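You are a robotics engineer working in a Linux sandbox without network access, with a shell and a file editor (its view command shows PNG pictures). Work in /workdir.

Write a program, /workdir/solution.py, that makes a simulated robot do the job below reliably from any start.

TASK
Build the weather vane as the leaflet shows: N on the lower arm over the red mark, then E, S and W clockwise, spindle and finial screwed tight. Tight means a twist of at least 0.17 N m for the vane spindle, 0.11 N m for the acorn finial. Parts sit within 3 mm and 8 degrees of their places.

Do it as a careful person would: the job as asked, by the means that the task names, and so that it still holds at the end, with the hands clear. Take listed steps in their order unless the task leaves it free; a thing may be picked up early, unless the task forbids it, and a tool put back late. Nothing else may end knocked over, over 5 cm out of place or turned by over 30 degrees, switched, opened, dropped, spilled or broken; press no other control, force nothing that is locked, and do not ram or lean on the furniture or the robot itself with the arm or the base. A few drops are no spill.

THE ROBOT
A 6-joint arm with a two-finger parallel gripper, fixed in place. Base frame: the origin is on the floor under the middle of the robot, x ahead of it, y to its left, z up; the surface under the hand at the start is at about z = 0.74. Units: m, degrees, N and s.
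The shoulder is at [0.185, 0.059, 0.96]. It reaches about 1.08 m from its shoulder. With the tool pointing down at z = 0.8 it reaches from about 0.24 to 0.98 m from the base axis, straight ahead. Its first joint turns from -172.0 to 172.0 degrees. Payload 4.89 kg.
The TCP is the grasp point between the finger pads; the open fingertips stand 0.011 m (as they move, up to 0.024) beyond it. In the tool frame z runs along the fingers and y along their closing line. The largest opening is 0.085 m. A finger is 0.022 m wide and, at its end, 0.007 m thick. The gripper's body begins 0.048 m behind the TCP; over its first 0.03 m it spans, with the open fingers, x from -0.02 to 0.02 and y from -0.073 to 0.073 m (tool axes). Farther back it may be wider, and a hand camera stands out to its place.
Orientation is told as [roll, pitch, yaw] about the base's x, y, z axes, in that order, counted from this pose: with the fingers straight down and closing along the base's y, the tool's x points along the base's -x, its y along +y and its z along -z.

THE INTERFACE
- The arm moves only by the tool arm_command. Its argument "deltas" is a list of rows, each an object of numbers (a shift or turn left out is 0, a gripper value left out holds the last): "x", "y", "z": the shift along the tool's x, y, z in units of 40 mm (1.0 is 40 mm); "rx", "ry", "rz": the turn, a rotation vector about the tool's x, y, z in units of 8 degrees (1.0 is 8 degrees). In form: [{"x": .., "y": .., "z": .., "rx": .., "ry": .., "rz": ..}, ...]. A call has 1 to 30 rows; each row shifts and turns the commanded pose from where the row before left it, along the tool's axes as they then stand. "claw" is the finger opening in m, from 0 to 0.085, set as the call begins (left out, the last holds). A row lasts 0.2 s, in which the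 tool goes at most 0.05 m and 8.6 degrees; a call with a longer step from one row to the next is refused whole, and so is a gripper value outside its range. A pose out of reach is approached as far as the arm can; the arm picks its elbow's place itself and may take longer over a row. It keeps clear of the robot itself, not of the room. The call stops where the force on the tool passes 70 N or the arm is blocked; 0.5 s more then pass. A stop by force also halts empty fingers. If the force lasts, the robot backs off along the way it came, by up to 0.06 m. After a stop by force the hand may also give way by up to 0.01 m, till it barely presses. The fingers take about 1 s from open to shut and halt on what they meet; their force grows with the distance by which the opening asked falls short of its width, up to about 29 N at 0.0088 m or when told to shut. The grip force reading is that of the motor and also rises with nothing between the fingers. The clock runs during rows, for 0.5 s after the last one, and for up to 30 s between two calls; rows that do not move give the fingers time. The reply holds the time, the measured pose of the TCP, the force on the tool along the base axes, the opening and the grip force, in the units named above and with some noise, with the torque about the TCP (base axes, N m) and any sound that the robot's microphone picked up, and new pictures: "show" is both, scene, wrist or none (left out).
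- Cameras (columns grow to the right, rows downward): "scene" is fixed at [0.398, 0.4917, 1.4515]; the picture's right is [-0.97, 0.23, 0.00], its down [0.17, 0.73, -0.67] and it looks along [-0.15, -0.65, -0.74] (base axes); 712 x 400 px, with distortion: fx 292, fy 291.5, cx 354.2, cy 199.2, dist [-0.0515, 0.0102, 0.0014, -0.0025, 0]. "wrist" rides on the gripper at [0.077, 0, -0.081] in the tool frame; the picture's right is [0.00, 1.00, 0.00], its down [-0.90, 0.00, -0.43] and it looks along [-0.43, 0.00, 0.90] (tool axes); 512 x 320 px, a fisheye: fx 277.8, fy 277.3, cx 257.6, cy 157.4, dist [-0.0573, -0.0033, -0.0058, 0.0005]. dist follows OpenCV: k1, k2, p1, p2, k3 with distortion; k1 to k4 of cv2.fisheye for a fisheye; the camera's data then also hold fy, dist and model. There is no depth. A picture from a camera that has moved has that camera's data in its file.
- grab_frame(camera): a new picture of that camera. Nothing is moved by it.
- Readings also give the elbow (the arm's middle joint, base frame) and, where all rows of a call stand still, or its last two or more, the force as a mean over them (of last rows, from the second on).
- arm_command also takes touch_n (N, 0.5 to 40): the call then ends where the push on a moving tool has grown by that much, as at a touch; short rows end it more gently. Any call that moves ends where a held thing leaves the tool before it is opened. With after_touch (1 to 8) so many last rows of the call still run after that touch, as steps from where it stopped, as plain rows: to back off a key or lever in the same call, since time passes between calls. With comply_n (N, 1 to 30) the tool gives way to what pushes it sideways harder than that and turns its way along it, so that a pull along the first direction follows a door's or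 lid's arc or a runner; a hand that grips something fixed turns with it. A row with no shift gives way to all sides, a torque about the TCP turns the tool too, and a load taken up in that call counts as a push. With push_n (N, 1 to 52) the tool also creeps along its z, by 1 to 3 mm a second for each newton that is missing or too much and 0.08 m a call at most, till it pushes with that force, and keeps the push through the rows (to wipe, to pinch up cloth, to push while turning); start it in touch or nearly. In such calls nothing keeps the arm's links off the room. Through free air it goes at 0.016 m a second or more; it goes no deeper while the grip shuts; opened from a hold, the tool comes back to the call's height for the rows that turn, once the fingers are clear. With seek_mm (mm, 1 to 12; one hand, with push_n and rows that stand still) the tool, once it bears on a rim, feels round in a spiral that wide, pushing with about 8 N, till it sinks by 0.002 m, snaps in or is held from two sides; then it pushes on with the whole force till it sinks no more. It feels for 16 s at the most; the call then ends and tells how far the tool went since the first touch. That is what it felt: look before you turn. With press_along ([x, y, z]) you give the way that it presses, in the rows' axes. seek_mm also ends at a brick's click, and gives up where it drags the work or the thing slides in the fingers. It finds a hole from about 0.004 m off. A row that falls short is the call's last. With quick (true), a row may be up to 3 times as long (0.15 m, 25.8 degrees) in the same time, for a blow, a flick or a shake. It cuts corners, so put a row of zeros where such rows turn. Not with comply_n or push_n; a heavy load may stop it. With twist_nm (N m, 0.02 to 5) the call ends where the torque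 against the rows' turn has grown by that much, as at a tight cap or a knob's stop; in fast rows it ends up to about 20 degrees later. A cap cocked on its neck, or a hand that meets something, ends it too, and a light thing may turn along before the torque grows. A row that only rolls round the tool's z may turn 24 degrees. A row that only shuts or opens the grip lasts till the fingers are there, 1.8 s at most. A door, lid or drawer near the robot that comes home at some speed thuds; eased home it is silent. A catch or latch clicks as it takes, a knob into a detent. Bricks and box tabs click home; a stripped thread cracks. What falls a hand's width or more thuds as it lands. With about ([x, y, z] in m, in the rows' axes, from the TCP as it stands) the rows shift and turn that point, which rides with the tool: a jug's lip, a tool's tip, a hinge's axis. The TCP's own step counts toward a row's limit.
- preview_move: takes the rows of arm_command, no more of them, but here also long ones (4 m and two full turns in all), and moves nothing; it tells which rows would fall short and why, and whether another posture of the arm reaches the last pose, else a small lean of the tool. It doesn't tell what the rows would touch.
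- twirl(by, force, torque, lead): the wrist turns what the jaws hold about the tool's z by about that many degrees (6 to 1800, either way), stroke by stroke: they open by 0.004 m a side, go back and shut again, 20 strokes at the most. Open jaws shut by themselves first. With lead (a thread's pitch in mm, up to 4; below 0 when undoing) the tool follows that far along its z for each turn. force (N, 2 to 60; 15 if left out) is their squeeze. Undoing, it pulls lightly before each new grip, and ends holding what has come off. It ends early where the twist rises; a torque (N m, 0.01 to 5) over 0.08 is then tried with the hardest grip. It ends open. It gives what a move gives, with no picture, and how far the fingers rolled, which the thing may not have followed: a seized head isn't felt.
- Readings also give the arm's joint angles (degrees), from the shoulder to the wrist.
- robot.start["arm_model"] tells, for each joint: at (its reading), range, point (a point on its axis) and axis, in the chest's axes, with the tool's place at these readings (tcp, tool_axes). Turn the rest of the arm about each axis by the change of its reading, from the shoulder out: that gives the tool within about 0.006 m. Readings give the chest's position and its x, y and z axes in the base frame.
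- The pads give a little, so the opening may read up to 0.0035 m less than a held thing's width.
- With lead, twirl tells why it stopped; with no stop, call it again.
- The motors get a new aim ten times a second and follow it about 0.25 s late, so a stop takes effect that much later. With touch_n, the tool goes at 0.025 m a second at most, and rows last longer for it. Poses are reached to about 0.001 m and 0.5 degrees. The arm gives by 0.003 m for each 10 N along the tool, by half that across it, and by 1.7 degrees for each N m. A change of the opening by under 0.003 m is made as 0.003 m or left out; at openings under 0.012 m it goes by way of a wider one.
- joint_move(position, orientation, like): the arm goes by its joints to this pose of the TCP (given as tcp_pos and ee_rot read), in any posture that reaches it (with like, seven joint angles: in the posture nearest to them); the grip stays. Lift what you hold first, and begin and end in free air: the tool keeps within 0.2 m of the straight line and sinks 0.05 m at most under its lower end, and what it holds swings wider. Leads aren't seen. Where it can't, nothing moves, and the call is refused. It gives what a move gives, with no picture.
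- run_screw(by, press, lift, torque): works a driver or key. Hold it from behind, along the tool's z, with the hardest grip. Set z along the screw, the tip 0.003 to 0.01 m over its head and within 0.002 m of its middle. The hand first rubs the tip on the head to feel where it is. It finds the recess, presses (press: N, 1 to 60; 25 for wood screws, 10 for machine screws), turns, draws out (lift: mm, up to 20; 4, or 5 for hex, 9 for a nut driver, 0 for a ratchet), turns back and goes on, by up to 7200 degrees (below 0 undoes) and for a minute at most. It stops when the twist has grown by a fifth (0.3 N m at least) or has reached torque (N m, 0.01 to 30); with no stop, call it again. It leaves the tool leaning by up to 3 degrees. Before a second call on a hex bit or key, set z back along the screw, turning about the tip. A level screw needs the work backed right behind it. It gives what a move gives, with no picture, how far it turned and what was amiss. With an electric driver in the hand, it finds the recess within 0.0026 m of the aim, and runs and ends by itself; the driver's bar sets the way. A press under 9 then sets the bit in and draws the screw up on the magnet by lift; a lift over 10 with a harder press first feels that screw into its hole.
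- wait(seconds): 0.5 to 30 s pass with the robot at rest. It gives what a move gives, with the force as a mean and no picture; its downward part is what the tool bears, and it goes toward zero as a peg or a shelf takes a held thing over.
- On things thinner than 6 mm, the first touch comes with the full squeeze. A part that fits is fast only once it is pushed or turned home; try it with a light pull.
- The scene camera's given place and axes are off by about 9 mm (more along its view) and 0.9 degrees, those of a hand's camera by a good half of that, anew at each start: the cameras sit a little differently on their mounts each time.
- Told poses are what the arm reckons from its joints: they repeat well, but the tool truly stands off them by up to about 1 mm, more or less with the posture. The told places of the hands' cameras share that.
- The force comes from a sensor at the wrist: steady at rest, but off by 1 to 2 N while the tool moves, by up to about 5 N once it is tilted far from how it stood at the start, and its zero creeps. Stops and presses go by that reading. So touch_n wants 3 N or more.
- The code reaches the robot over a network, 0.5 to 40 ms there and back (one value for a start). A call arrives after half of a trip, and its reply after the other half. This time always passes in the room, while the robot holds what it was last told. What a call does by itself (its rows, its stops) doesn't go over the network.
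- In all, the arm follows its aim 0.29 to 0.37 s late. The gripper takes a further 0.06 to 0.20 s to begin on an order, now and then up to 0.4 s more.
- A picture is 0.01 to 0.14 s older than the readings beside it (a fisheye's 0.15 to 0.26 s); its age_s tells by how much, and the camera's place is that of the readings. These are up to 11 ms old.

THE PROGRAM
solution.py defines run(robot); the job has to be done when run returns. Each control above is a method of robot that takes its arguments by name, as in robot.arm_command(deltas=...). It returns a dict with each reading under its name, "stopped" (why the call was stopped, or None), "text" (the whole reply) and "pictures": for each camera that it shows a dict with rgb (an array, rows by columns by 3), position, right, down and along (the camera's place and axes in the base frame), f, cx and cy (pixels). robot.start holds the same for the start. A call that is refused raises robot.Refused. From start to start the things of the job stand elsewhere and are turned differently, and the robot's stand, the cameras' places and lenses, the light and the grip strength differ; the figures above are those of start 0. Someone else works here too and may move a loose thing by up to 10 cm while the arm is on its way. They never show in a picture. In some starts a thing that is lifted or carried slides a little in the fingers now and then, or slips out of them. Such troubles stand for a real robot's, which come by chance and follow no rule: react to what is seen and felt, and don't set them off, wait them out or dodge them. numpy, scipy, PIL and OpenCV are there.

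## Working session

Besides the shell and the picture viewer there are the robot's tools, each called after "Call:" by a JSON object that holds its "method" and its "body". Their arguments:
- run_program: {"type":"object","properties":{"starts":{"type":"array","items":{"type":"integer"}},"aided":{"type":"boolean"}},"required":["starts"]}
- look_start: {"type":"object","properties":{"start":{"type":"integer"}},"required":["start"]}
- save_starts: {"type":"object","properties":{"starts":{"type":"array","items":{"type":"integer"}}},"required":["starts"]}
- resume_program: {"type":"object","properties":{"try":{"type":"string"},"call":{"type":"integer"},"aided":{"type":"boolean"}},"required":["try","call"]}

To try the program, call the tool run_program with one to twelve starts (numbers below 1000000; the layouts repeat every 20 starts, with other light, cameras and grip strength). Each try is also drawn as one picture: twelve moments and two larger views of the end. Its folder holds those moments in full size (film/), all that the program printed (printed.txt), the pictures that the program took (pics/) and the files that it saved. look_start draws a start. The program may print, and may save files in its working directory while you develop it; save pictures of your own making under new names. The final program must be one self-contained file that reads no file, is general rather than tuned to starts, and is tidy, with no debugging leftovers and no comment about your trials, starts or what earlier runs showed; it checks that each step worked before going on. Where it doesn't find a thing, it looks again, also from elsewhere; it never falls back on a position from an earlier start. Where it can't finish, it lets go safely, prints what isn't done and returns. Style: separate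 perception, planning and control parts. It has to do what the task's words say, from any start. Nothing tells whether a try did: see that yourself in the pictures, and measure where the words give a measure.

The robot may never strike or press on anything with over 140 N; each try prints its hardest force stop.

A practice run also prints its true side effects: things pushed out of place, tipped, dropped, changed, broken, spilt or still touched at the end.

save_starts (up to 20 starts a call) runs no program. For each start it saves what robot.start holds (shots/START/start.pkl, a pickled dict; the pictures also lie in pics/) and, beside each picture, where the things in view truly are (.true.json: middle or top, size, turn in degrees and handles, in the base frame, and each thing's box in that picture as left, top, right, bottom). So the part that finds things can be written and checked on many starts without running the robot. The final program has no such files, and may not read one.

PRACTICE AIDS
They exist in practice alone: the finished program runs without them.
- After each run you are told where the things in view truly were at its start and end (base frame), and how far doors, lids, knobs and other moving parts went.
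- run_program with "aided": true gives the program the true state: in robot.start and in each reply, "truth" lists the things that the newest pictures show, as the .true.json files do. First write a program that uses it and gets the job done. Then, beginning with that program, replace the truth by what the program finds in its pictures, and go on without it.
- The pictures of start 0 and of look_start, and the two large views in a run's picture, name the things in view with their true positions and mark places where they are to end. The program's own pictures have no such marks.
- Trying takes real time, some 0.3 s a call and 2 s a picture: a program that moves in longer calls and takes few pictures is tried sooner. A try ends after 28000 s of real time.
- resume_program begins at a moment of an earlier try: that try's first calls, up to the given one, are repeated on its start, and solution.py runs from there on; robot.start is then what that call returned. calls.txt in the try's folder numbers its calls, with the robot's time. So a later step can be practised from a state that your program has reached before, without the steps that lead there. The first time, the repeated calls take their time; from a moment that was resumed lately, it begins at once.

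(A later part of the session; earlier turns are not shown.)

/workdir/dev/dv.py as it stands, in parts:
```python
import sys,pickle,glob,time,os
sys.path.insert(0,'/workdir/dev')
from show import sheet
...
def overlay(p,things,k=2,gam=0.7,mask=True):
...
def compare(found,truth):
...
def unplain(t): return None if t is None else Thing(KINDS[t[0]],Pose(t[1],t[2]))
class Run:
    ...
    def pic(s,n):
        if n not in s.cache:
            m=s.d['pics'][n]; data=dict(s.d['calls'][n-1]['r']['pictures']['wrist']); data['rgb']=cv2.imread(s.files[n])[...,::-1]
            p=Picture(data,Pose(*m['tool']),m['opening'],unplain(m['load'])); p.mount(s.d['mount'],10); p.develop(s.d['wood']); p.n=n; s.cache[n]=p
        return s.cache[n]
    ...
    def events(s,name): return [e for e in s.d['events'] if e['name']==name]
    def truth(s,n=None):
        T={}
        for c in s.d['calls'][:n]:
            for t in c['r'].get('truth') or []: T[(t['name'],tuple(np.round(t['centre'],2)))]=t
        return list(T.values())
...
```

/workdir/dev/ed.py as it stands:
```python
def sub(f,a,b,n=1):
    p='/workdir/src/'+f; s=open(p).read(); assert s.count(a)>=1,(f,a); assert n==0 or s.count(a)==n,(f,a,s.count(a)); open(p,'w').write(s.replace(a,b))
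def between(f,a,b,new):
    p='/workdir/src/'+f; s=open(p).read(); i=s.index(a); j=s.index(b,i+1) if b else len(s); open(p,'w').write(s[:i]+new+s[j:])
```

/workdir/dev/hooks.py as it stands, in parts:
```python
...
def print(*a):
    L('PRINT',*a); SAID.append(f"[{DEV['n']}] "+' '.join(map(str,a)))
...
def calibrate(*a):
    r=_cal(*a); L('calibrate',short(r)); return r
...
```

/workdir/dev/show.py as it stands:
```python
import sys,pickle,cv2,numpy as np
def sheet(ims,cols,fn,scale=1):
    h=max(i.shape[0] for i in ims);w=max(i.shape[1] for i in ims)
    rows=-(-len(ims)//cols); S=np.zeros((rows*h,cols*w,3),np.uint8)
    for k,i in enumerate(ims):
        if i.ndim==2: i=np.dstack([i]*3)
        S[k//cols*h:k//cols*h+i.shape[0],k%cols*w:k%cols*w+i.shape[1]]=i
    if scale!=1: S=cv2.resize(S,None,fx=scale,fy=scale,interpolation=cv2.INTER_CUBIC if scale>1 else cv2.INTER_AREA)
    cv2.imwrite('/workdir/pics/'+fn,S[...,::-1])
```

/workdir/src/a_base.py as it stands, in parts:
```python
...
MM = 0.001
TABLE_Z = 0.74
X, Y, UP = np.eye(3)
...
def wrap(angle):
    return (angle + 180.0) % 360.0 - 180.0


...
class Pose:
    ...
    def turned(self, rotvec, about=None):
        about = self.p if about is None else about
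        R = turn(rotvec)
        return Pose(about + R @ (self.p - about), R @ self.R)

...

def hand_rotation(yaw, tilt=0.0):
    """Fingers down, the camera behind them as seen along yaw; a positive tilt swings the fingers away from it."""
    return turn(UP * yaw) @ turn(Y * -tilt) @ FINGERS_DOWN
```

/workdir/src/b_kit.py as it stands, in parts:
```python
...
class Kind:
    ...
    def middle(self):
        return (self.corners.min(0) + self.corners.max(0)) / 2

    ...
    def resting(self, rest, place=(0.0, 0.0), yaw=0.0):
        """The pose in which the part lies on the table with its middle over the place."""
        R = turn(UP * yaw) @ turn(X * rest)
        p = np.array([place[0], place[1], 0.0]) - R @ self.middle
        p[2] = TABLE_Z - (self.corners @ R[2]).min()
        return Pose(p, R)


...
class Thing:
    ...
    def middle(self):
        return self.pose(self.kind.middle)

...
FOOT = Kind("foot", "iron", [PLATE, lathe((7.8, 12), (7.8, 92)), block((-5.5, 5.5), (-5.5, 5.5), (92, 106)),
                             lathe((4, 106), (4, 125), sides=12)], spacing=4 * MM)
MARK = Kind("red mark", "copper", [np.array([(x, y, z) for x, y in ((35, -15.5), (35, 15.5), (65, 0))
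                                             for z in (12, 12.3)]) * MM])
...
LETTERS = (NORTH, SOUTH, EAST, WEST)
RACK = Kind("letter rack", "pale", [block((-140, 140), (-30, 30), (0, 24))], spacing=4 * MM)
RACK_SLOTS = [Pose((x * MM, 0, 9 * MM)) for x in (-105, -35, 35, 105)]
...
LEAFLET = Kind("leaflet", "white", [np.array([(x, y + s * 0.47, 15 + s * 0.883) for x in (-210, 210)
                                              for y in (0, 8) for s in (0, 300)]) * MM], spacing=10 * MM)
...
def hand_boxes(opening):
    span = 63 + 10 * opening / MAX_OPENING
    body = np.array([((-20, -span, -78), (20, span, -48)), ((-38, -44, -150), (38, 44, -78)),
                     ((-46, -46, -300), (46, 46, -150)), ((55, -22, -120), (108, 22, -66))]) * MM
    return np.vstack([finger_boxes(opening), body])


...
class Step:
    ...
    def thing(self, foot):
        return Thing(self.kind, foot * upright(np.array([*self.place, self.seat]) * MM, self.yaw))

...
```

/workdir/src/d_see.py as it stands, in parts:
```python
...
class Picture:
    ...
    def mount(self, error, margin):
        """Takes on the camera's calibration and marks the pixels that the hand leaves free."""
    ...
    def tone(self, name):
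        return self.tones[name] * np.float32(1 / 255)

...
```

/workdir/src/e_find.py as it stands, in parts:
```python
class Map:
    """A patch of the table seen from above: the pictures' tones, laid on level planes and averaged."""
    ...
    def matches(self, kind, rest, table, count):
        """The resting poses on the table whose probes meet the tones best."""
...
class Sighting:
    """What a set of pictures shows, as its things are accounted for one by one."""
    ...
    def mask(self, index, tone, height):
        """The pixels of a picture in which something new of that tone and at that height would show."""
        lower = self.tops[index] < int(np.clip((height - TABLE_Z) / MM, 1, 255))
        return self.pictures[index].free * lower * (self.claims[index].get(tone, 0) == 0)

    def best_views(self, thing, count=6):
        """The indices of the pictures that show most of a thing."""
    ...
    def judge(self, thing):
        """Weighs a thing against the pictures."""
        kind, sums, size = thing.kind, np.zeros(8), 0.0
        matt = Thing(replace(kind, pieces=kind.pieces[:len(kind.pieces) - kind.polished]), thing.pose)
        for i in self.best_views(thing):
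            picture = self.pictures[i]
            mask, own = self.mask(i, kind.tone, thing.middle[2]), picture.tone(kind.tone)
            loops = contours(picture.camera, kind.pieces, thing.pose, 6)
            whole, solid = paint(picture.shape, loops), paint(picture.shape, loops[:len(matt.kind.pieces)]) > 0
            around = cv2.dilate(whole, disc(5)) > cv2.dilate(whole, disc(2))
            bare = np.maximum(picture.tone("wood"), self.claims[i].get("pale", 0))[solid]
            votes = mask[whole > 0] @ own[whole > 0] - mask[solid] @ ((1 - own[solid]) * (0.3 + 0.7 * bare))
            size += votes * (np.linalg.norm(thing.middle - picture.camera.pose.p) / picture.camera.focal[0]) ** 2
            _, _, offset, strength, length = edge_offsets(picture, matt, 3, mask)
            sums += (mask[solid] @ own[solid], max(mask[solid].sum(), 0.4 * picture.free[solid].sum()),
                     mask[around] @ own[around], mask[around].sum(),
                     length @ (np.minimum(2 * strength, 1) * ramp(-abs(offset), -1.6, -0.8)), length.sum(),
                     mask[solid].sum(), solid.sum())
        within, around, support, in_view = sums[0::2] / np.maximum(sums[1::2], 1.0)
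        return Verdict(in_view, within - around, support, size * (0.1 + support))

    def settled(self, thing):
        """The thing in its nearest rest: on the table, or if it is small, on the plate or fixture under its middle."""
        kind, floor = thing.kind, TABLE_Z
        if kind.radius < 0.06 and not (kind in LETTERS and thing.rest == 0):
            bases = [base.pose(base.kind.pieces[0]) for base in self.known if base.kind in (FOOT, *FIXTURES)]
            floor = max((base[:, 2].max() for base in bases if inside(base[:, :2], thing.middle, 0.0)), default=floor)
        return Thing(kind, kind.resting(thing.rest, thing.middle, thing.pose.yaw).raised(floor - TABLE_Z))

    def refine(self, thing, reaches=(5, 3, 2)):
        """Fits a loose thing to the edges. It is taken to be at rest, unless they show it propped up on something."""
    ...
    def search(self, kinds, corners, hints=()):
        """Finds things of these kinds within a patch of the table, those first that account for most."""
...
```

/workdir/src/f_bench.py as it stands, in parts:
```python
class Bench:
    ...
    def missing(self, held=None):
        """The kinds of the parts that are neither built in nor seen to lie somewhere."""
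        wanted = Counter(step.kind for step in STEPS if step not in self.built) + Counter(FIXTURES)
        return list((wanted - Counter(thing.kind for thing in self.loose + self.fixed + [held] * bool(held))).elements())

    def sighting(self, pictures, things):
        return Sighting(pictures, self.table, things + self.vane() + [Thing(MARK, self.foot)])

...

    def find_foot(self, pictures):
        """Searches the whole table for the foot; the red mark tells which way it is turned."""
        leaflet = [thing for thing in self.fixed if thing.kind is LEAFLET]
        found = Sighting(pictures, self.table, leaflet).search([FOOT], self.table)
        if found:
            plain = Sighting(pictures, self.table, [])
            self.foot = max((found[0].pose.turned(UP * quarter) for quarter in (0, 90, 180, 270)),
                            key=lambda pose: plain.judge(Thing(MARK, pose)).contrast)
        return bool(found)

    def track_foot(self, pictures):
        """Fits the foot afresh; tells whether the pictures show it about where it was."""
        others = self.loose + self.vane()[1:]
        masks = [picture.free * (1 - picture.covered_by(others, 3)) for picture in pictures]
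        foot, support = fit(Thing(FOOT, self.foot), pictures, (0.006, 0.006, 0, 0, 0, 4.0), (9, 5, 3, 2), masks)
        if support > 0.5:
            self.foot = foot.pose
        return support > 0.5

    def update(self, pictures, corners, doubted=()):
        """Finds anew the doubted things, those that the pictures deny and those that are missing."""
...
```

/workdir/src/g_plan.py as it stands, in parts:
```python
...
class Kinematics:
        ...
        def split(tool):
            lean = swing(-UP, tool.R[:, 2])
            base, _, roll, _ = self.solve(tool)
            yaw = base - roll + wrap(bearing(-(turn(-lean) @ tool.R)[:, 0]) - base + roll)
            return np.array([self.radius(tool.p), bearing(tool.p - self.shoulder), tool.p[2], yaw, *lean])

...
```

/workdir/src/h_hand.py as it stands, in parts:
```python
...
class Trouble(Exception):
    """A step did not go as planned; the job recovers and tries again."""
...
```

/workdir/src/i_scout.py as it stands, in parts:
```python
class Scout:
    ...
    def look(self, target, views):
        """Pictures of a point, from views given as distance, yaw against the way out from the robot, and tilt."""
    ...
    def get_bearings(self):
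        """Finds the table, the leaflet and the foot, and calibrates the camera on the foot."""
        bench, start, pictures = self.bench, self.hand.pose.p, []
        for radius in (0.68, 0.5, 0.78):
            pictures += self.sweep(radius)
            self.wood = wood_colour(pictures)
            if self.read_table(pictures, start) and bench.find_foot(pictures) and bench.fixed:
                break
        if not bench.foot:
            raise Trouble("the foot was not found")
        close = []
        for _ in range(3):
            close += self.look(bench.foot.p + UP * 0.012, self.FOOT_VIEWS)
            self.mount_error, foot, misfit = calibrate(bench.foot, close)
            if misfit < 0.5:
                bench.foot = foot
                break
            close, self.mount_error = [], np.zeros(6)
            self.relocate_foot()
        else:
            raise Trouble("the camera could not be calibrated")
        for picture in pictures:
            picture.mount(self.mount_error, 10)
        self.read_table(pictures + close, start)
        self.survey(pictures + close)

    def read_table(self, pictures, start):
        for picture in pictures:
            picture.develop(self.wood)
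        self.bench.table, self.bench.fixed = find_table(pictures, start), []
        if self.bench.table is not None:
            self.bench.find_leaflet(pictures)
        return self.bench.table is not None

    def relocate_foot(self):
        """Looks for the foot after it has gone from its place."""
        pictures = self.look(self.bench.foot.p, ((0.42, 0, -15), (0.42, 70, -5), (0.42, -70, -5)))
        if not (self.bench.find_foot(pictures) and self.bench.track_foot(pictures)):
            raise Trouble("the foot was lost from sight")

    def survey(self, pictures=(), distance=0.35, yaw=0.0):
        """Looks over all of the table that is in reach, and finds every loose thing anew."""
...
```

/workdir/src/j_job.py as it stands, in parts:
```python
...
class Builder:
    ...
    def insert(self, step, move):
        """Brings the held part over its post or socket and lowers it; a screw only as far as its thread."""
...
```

View /workdir/pics/a.png

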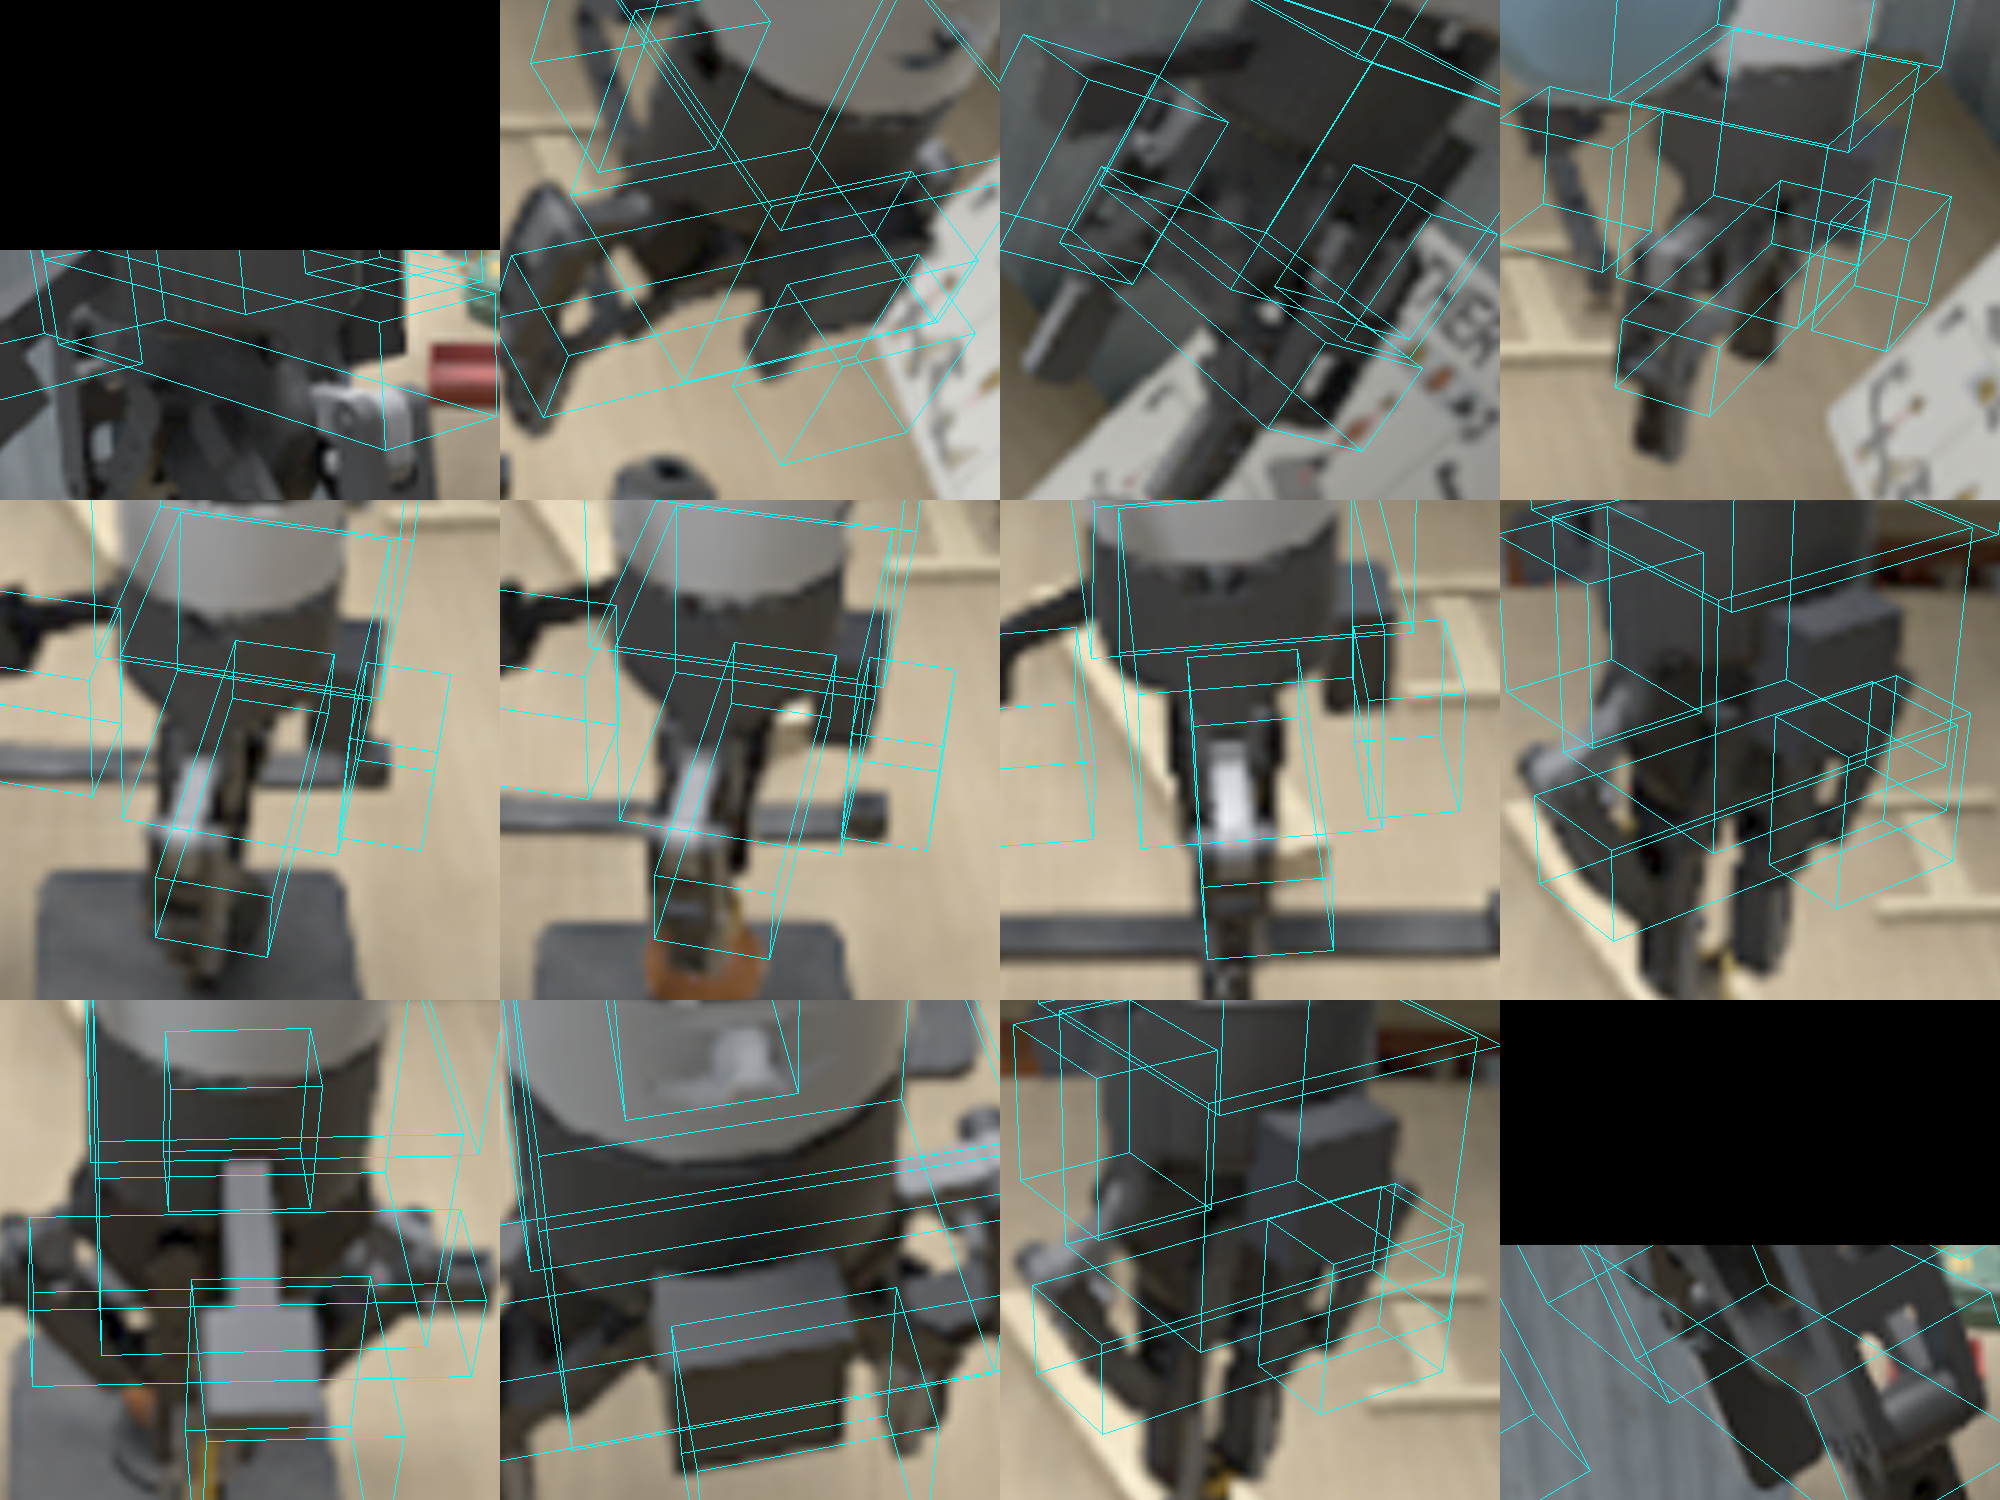

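```bash
cd /workdir/dev; cat > /tmp/e1.py <<'E'
import sys; sys.path.insert(0,'/workdir/dev')
from ed import *
sub('b_kit.py','''((-46, -46, -300), (46, 46, -150)), ((55, -22, -120), (108, 22, -66))]) * MM''',
'''((-46, -46, -300), (46, 46, -150)), ((38, -22, -120), (108, 22, -66)),
                     ((-61, -22, -130), (-38, 22, -76))]) * MM''')
# red mark
between('f_bench.py','    def find_foot','    def track_foot','''    def find_foot(self, pictures):
        """Searches the whole table for the foot. Unless its mark shows otherwise, it has turned as little as can be."""
        leaflet = [thing for thing in self.fixed if thing.kind is LEAFLET]
        found = Sighting(pictures, self.table, leaflet).search([FOOT], self.table)
        if found:
            yaw = self.foot.yaw if self.foot else 0.0
            self.foot = min(quarters(found[0].pose), key=lambda pose: abs(wrap(pose.yaw - yaw)))
            self.face_mark(pictures)
        return bool(found)

    def face_mark(self, pictures):
        """Takes the square foot to be turned so that its red mark lies where it is seen; gives the mark's contrast."""
        plain = Sighting(pictures, self.table, [])
        contrast, foot = max(((plain.judge(Thing(MARK, pose)).contrast, pose) for pose in quarters(self.foot)),
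                             key=lambda pair: pair[0])
        if contrast > 0.25:
            self.foot = foot
        return contrast

''')
sub('a_base.py','''def hand_rotation(''','''def quarters(pose):
    return [pose.turned(UP * angle) for angle in (0, 90, 180, 270)]


def hand_rotation(''')
between('i_scout.py','        close = []\n','    def read_table','''        close = self.calibrate_camera()
        for picture in pictures:
            picture.mount(self.mount_error, 10)
        self.read_table(pictures + close, start)
        self.survey(pictures + close)

    def calibrate_camera(self):
        """Looks at the foot from all sides, for the camera's mount and for the red mark; gives the pictures."""
        bench = self.bench
        for _ in range(3):
            pictures = self.look(bench.foot.p + UP * 0.012, self.FOOT_VIEWS)
            bench.face_mark(pictures)
            self.mount_error, foot, misfit = calibrate(bench.foot, pictures)
            if misfit < 0.5 and Sighting(pictures, bench.table, []).judge(Thing(MARK, foot)).contrast > 0.5:
                bench.foot = foot
                return pictures
            self.mount_error = np.zeros(6)
            self.relocate_foot()
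        raise Trouble("the camera could not be calibrated")

''')
# rack
sub('e_find.py','''            bare = np.maximum(picture.tone("wood"), self.claims[i].get("pale", 0))[solid]
''','''            bare = np.maximum(picture.tone("wood"), self.claims[i].get("pale", 0))[solid] * (kind.tone != "pale")
''')
sub('e_find.py','''        """The thing in its nearest rest: on the table, or if it is small, on the plate or fixture under its middle."""
        kind, floor = thing.kind, TABLE_Z
        if kind.radius < 0.06 and not (kind in LETTERS and thing.rest == 0):
''','''        """The thing in its nearest rest: on the table, in the rack, or on the plate or fixture under its middle."""
        kind, floor = thing.kind, TABLE_Z
        if kind in LETTERS and thing.rest == 0:
            floor += RACK_SLOTS[0].p[2]
        elif kind.radius < 0.06:
''')
E
python /tmp/e1.py; cat > x9.py <<'E'
from dv import *
import sys
# replay the first survey of runs, list fixtures + errors
for name in sys.argv[1:]:
    r=Run(name); t=time.time()
    e=r.events('update')[0]
    b,P=r.update(e)
    T=r.truth(e['n'])
    old=r.events('update')[1]['state']
    print(name,f'{time.time()-t:.0f}s','missing',[k.name for k in b.missing()])
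    S=b.sighting(P,[t for t in b.fixed if t.kind is LEAFLET])
    for f in b.fixed:
        if f.kind is LEAFLET: continue
        o=[unplain(u) for u in old['fixed'] if u[0]==f.kind.name]
        v=S.judge(f)
        print('   ',f.kind.name,(f.middle*1000).round(),round(f.pose.yaw),'old',(o[0].middle*1000).round() if o else None,f'c{v.contrast:.2f} s{v.support:.2f} m{v.merit*1e3:.1f}')
    print('   ',[x for x in compare(b.loose,T).split(' | ') if '**' in x or '?' in x])
    C=r.events('track_foot')[0]
    P=[r.pic(n) for n in sorted(r.d['pics'])[5:12]]
    print('    mark',[round(Sighting(P,b.table,[]).judge(Thing(MARK,q)).contrast,2) for q in quarters(b.foot)])
E
export OMP_NUM_THREADS=1; (python x9.py 021_start18 021_start19 021_start12 021_start13 021_start14 021_start15 021_start16 021_start17 > o1.txt 2>&1 &) ; python x9.py 019_start0 019_start10 019_start4 019_start5 020_start1 020_start11 020_start3 020_start6 020_start7 020_start8 020_start9 018_start2 > o2.txt 2>&1; cat o1.txt o2.txt
```

```text
019_start0 30s missing ['letter E']
    letter rack [634. -42. 752.] 54 old [634. -42. 752.] c0.57 s0.73 m36.6
    peg block [ 396. -538.  756.] -135 old [ 396. -538.  756.] c0.65 s0.64 m13.6
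    cradle [ 745. -123.  746.] -147 old [ 745. -123.  746.] c0.65 s0.66 m13.4
    []
    mark [np.float64(0.94), np.float64(0.0), np.float64(0.0), np.float64(0.0)]
019_start10 23s missing []
    letter rack [ 571. -132.  752.] -139 old [ 571. -132.  752.] c0.51 s0.70 m29.1
    peg block [ 361. -644.  756.] -135 old [ 361. -644.  756.] c0.71 s0.70 m16.5
    cradle [ 697. -163.  746.] 45 old [ 697. -163.  746.] c0.58 s0.58 m10.5
    []
    mark [np.float64(0.98), np.float64(0.0), np.float64(0.0), np.float64(0.0)]
019_start4 23s missing []
    letter rack [577. -84. 752.] 45 old [577. -84. 752.] c0.54 s0.74 m33.1
    cradle [ 758. -253.  746.] 51 old [ 758. -253.  746.] c0.71 s0.68 m15.6
    peg block [ 399. -614.  756.] -130 old [ 896. -416.  756.] c0.58 s0.70 m11.9
    ['finial:?f0.00', '**letter E:[ 1. -0.  0.] y-178 l0/0 f0.00']
    mark [np.float64(0.9), np.float64(0.0), np.float64(0.0), np.float64(0.0)]
Traceback (most recent call last):
  File "/workdir/dev/x9.py", line 5, in <module>
    r=Run(name); t=time.time()
  File "/workdir/dev/dv.py", line 45, in __init__
    s.d=pickle.load(open(s.dir+'/log.pkl','rb')); s.cache={}
                    ~~~~^^^^^^^^^^^^^^^^^^^^^^^
FileNotFoundError: [Errno 2] No such file or directory: '/workdir/runs/019_start5/log.pkl'
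```

```bash
cd /workdir/dev; export OMP_NUM_THREADS=1; python x9.py 020_start1 020_start11 020_start3 020_start6 020_start7 020_start8 020_start9 017_start5 018_start2 > o2.txt 2>&1; cat o1.txt o2.txt | sed 's/np.float64//g'
```

```text
021_start18 23s missing []
    letter rack [ 501. -136.  752.] -135 old None c0.42 s0.64 m17.6
    peg block [ 345. -654.  756.] 52 old [ 345. -654.  756.] c0.67 s0.75 m17.3
    cradle [ 736. -274.  746.] -146 old [ 736. -274.  746.] c0.70 s0.69 m15.3
    ['finial:?f0.00']
    mark [(0.87), (0.0), (0.01), (0.0)]
021_start19 23s missing []
    letter rack [ 599. -134.  752.] -115 old [ 599. -134.  752.] c0.50 s0.72 m28.1
    cradle [ 741. -246.  746.] -117 old [ 741. -246.  746.] c0.78 s0.72 m19.4
    peg block [ 360. -644.  756.] 45 old [ 360. -644.  756.] c0.69 s0.72 m16.7
    ['finial:?f0.00']
    mark [(0.0), (0.0), (0.0), (0.85)]
021_start12 24s missing []
    letter rack [ 739. -145.  752.] -146 old [ 739. -145.  752.] c0.51 s0.72 m31.0
    peg block [ 526. -681.  756.] 73 old [ 526. -681.  756.] c0.66 s0.79 m16.6
    cradle [ 856. -349.  746.] -142 old [ 856. -349.  746.] c0.57 s0.60 m9.5
    []
    mark [(0.96), (0.0), (0.03), (0.0)]
021_start13 21s missing []
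    letter rack [ 719. -146.  752.] -145 old [ 719. -146.  752.] c0.52 s0.76 m31.9
    peg block [ 435. -610.  756.] -120 old [ 435. -610.  756.] c0.61 s0.63 m12.1
    cradle [ 861. -204.  746.] 30 old [ 861. -204.  746.] c0.57 s0.58 m8.1
    ['finial:?f0.00']
    mark [(0.88), (0.0), (0.01), (0.0)]
021_start14 21s missing []
    letter rack [ 634. -209.  752.] -133 old [ 634. -209.  752.] c0.50 s0.68 m27.1
    peg block [ 441. -706.  756.] 48 old [ 441. -706.  756.] c0.51 s0.64 m9.6
    cradle [ 805. -282.  746.] -113 old [ 676. -726.  746.] c0.44 s0.53 m5.5
    ['finial:?f0.00']
    mark [(0.95), (0.0), (0.0), (0.0)]
021_start15 27s missing []
    letter rack [650. -10. 752.] -141 old [650. -10. 752.] c0.49 s0.67 m27.1
    peg block [ 494. -510.  756.] 51 old [ 679. -591.  756.] c0.53 s0.54 m7.6
    cradle [ 835. -123.  746.] -136 old [ 835. -123.  746.] c0.50 s0.53 m6.4
    ['finial:?f0.00']
    mark [(0.71), (0.0), (-0.0), (-0.02)]
021_start16 24s missing []
    letter rack [ 626. -118.  752.] 66 old [ 626. -118.  752.] c0.59 s0.72 m37.3
    peg block [ 480. -586.  756.] -152 old [ 480. -586.  756.] c0.67 s0.69 m14.8
    cradle [ 824. -179.  746.] -132 old [ 824. -179.  746.] c0.75 s0.62 m13.5
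    ['finial:?f0.00']
    mark [(0.83), (0.0), (0.0), (0.0)]
021_start17 21s missing []
    letter rack [ 674. -248.  752.] -134 old [ 674. -248.  752.] c0.45 s0.61 m20.0
    peg block [ 367. -690.  756.] -126 old [ 367. -690.  756.] c0.60 s0.63 m12.0
    cradle [ 775. -351.  746.] -129 old [ 775. -351.  746.] c0.65 s0.57 m10.7
    []
    mark [(0.88), (0.0), (0.0), (0.0)]
020_start1 24s missing []
    letter rack [ 649. -120.  752.] -145 old [ 649. -120.  752.] c0.47 s0.72 m27.8
    cradle [ 822. -252.  746.] 44 old [ 822. -252.  746.] c0.73 s0.68 m15.3
    peg block [ 416. -617.  756.] -150 old [ 416. -617.  756.] c0.57 s0.44 m8.2
    []
    mark [(0.95), (0.0), (0.0), (0.0)]
020_start11 22s missing ['letter rack']
    peg block [ 325. -610.  756.] 45 old [ 325. -610.  756.] c0.64 s0.64 m13.2
    cradle [ 668. -223.  746.] -121 old [ 668. -223.  746.] c0.62 s0.56 m10.6
    []
    mark [(0.95), (0.0), (0.0), (0.0)]
020_start3 25s missing []
    letter rack [676. -85. 752.] -148 old [676. -85. 752.] c0.53 s0.65 m29.6
    cradle [ 835. -230.  746.] -138 old [ 835. -230.  746.] c0.73 s0.66 m14.7
    peg block [ 449. -581.  756.] 37 old [ 449. -581.  756.] c0.54 s0.66 m10.0
    ['finial:?f0.00']
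    mark [(0.95), (0.0), (0.0), (0.0)]
020_start6 22s missing []
    peg block [ 484. -557.  756.] -136 old [ 484. -557.  756.] c0.74 s0.77 m19.5
    letter rack [714. -48. 752.] -135 old [714. -48. 752.] c0.44 s0.63 m19.4
    cradle [ 849. -184.  746.] -134 old [ 849. -184.  746.] c0.68 s0.60 m12.1
    ['finial:?f0.00']
    mark [(0.85), (0.0), (0.0), (0.0)]
020_start7 22s missing ['letter E']
    letter rack [686. -75. 752.] -137 old [686. -75. 752.] c0.64 s0.65 m38.4
    cradle [ 853. -267.  746.] -138 old [ 853. -267.  746.] c0.70 s0.59 m13.0
    peg block [ 538. -669.  756.] -137 old [ 538. -669.  756.] c0.64 s0.58 m12.2
    ['finial:?f0.00', '**letter S:[153. 143.   1.] y0 l0/0 f0.00']
    mark [(0.9), (0.0), (0.0), (0.0)]
020_start8 16s missing []
    letter rack [ 739. -106.  752.] -140 old [ 739. -106.  752.] c0.52 s0.74 m31.4
    cradle [ 891. -226.  746.] 45 old [ 891. -226.  746.] c0.72 s0.62 m12.8
    peg block [ 539. -614.  756.] 40 old [ 539. -614.  756.] c0.54 s0.78 m10.8
    ['finial:?f0.00', '**letter N:[-0.  1.  0.] y-179 l0/0 f0.00']
    mark [(0.9), (0.0), (0.0), (0.0)]
020_start9 22s missing ['letter N', 'letter E', 'letter W']
    letter rack [ 730. -163.  752.] 44 old [ 730. -163.  752.] c0.67 s0.77 m47.3
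    peg block [ 502. -716.  756.] 45 old [ 502. -716.  756.] c0.60 s0.60 m11.0
    cradle [ 860. -366.  746.] -143 old [ 860. -366.  746.] c0.62 s0.63 m10.3
    ['**letter S:[151. 148.   1.] y1 l0/0 f0.00']
    mark [(0.86), (0.0), (0.0), (0.0)]
017_start5 18s missing ['letter rack']
    peg block [ 575. -644.  756.] 45 old [ 575. -644.  756.] c0.63 s0.56 m11.9
    cradle [ 878. -280.  746.] 46 old [ 878. -280.  746.] c0.58 s0.59 m9.5
    ['finial:?f0.00']
    mark [(0.84), (0.0), (0.0), (0.0)]
Traceback (most recent call last):
  File "/workdir/dev/x9.py", line 5, in <module>
    r=Run(name); t=time.time()
  File "/workdir/dev/dv.py", line 45, in __init__
    s.d=pickle.load(open(s.dir+'/log.pkl','rb')); s.cache={}
                    ~~~~^^^^^^^^^^^^^^^^^^^^^^^
FileNotFoundError: [Errno 2] No such file or directory: '/workdir/runs/018_start2/log.pkl'
```

```bash
cd /workdir/dev; export OMP_NUM_THREADS=1; grep -h "letter rack" ../runs/020_start11/log.txt ../runs/017_start5/log.txt | cut -c1-150| head -8; cat > x10.py <<'E'
from dv import *
import sys
ims=[]
for name in sys.argv[1:]:
    r=Run(name); e=r.events('update')[0]
    b=r.bench(e['state']); P=[r.pic(n) for n in e['args'][0]]
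    S=b.sighting(P,[t for t in b.fixed if t.kind is LEAFLET])
    masks=[S.mask(i,'pale',TABLE_Z+.03) for i in range(len(P))]
    m=Map(P,masks,b.table,2*MM)
    L=[t for t in r.truth(e['n']) if 'letter' in t['name']]; c=np.mean([t['centre'] for t in L],0); print(name,c,L[0]['yaw'])
    G=[]
    for s,p in m.matches(RACK,0,b.table,7):
        g=S.refine(Thing(RACK,p)); v=S.judge(g); print('  ',round(s,2),(p.p*1000).round(),round(p.yaw),'->',(g.middle*1000).round(),round(g.pose.yaw),v); G.append(g)
    true=Thing(RACK,RACK.resting(0,c,L[0]['yaw'])); print('  true',S.judge(true))
    for i in S.best_views(true)[:3]:
        ims+=[overlay(P[i],G[:1],k=1),np.uint8(np.dstack([P[i].tone('brass'),P[i].tone('pale'),P[i].tone('iron')])*255)]
sheet(ims,4,'a.png')
E
python x10.py 020_start11 017_start5
```

```text
  74    134   update [pic3 pic5 pic7 pic9 pic11 pic13 pic15 pic17 pic20 pic22 pic24 pic26 pic28 pic30 pic32 pic34 pic36 pic38 pic40 pic42 pic44 pic46 
  78    164   update [pic76 pic78] [[0.178, -0.574] [0.475, -0.277]] [iron skirt@[326, -425, 11]y-2l0<err[-0.6, -1.4, 0.0] y-154 l0>] => None missing 
 105    237   update [pic103 pic105] [[0.023, -0.609] [0.311, -0.321]] [large copper ball@[167, -465, 21]y-1l0<err[-0.9, -1.4, 0.0] y-6 l0>] => None m
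 127    296   update [pic125 pic127] [[0.16, -0.484] [0.43, -0.214]] [wide brass collar@[295, -349, 8]y1l0<err[-1.1, -1.0, -0.5] y51 l0>] => None miss
 157    352     found letter rack@[737, -463, 12]y-35l0
  58    109   update [pic3 pic5 pic7 pic9 pic11 pic13 pic15 pic17 pic20 pic22 pic24 pic26 pic28 pic30 pic32 pic34 pic36 pic38 pic40 pic42 pic44 pic46 
  62    138   update [pic60 pic62] [[0.325, -0.534] [0.621, -0.238]] [iron skirt@[473, -386, 11]y1l0<err[-0.1, 0.9, 0.0] y23 l0>] => None missing [let
  84    192   update [pic82 pic84] [[0.278, -0.61] [0.566, -0.322]] [large copper ball@[422, -466, 21]y-2l0<err[-0.1, 1.2, 0.0] y-59 l0>] => None miss
020_start11 [ 0.45 -0.12  0.78] -130.0
   0.4 [ 729. -450.  740.] -35 -> [ 719. -451.  752.] -37 Verdict(in_view=np.float64(0.22212736896021854), contrast=np.float64(0.10859151076958305), support=np.float64(0.1761637709673067), merit=np.float64(-7.085512198550756e-05))
   0.4 [ 750. -512.  740.] 100 -> [ 748. -517.  752.] 97 Verdict(in_view=np.float64(0.20840339382694575), contrast=np.float64(0.08473835157110052), support=np.float64(0.033158707216033804), merit=np.float64(0.0009944697280166123))
   0.39 [ 749. -466.  740.] -35 -> [ 753. -474.  752.] -35 Verdict(in_view=np.float64(0.14445446726384023), contrast=np.float64(0.14876084911188567), support=np.float64(0.4956407258718036), merit=np.float64(0.0026684579888143203))
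   0.39 [ 705. -434.  740.] -35 -> [ 706. -440.  752.] -39 Verdict(in_view=np.float64(0.287431312013359), contrast=np.float64(0.11307045485140484), support=np.float64(0.18719771435546004), merit=np.float64(-0.0005745272171875885))
   0.38 [ 696. -415.  740.] 142 -> [ 699. -417.  752.] 141 Verdict(in_view=np.float64(0.3906931205202099), contrast=np.float64(0.08861092967557069), support=np.float64(0.09703476302496787), merit=np.float64(-0.0010873920160909697))
   0.37 [ 747. -532.  740.] -80 -> [ 748. -533.  752.] -79 Verdict(in_view=np.float64(0.15608295486515816), contrast=np.float64(0.02457363598266077), support=np.float64(0.061333961241153825), merit=np.float64(0.00141444388131881))
   0.34 [ 633. -821.  740.] 155 -> [ 636. -815.  752.] 155 Verdict(in_view=np.float64(0.06641274238227146), contrast=np.float64(-0.30429985523350267), support=np.float64(0.3506117610489096), merit=np.float64(0.002278113405277658))
  true Verdict(in_view=np.float64(0.9495580984277607), contrast=np.float64(0.37890167949875037), support=np.float64(0.5329987624535225), merit=np.float64(0.010081811639501547))
017_start5 [ 0.83 -0.11  0.78] -116.0
   0.31 [ 809. -725.  740.] 140 -> [ 809. -713.  752.] 139 Verdict(in_view=np.float64(0.2453132949786701), contrast=np.float64(0.0733090259455257), support=np.float64(0.21826714891393173), merit=np.float64(-0.00039785777044092015))
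   0.28 [ 537. -678.  740.] 45 -> [ 544. -676.  752.] 45 Verdict(in_view=np.float64(0.9669886853543085), contrast=np.float64(0.23485144198775992), support=np.float64(0.17814981560142987), merit=np.float64(0.0004808363987498203))
   0.28 [ 814. -732.  740.] -33 -> [ 823. -725.  752.] -40 Verdict(in_view=np.float64(0.17323164599396582), contrast=np.float64(0.07187466964803922), support=np.float64(0.2068749588096338), merit=np.float64(0.00026876230296491246))
   0.28 [ 803. -168.  740.] 63 -> [ 799. -169.  752.] 64 Verdict(in_view=np.float64(0.9904805170669255), contrast=np.float64(0.268927600941181), support=np.float64(0.5002523106104875), merit=np.float64(0.006785901484074936))
   0.28 [ 557. -658.  740.] 45 -> [ 554. -666.  752.] 45 Verdict(in_view=np.float64(0.9755535933793867), contrast=np.float64(0.22710952304065593), support=np.float64(0.18047728973966046), merit=np.float64(0.00020845978477300686))
   0.27 [ 605. -614.  740.] 45 -> [ 603. -617.  752.] 45 Verdict(in_view=np.float64(0.9689533555213352), contrast=np.float64(0.21307670924174205), support=np.float64(0.15768181419733776), merit=np.float64(-0.0003301271290181914))
   0.27 [818. -92. 740.] -123 -> [817. -96. 752.] -124 Verdict(in_view=np.float64(0.9871988753754074), contrast=np.float64(0.207120794617631), support=np.float64(0.17867772142240548), merit=np.float64(0.003355555696120115))
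  true Verdict(in_view=np.float64(0.9825629246817877), contrast=np.float64(0.38674753340907864), support=np.float64(0.7709819226563805), merit=np.float64(0.02102176796345906))
```

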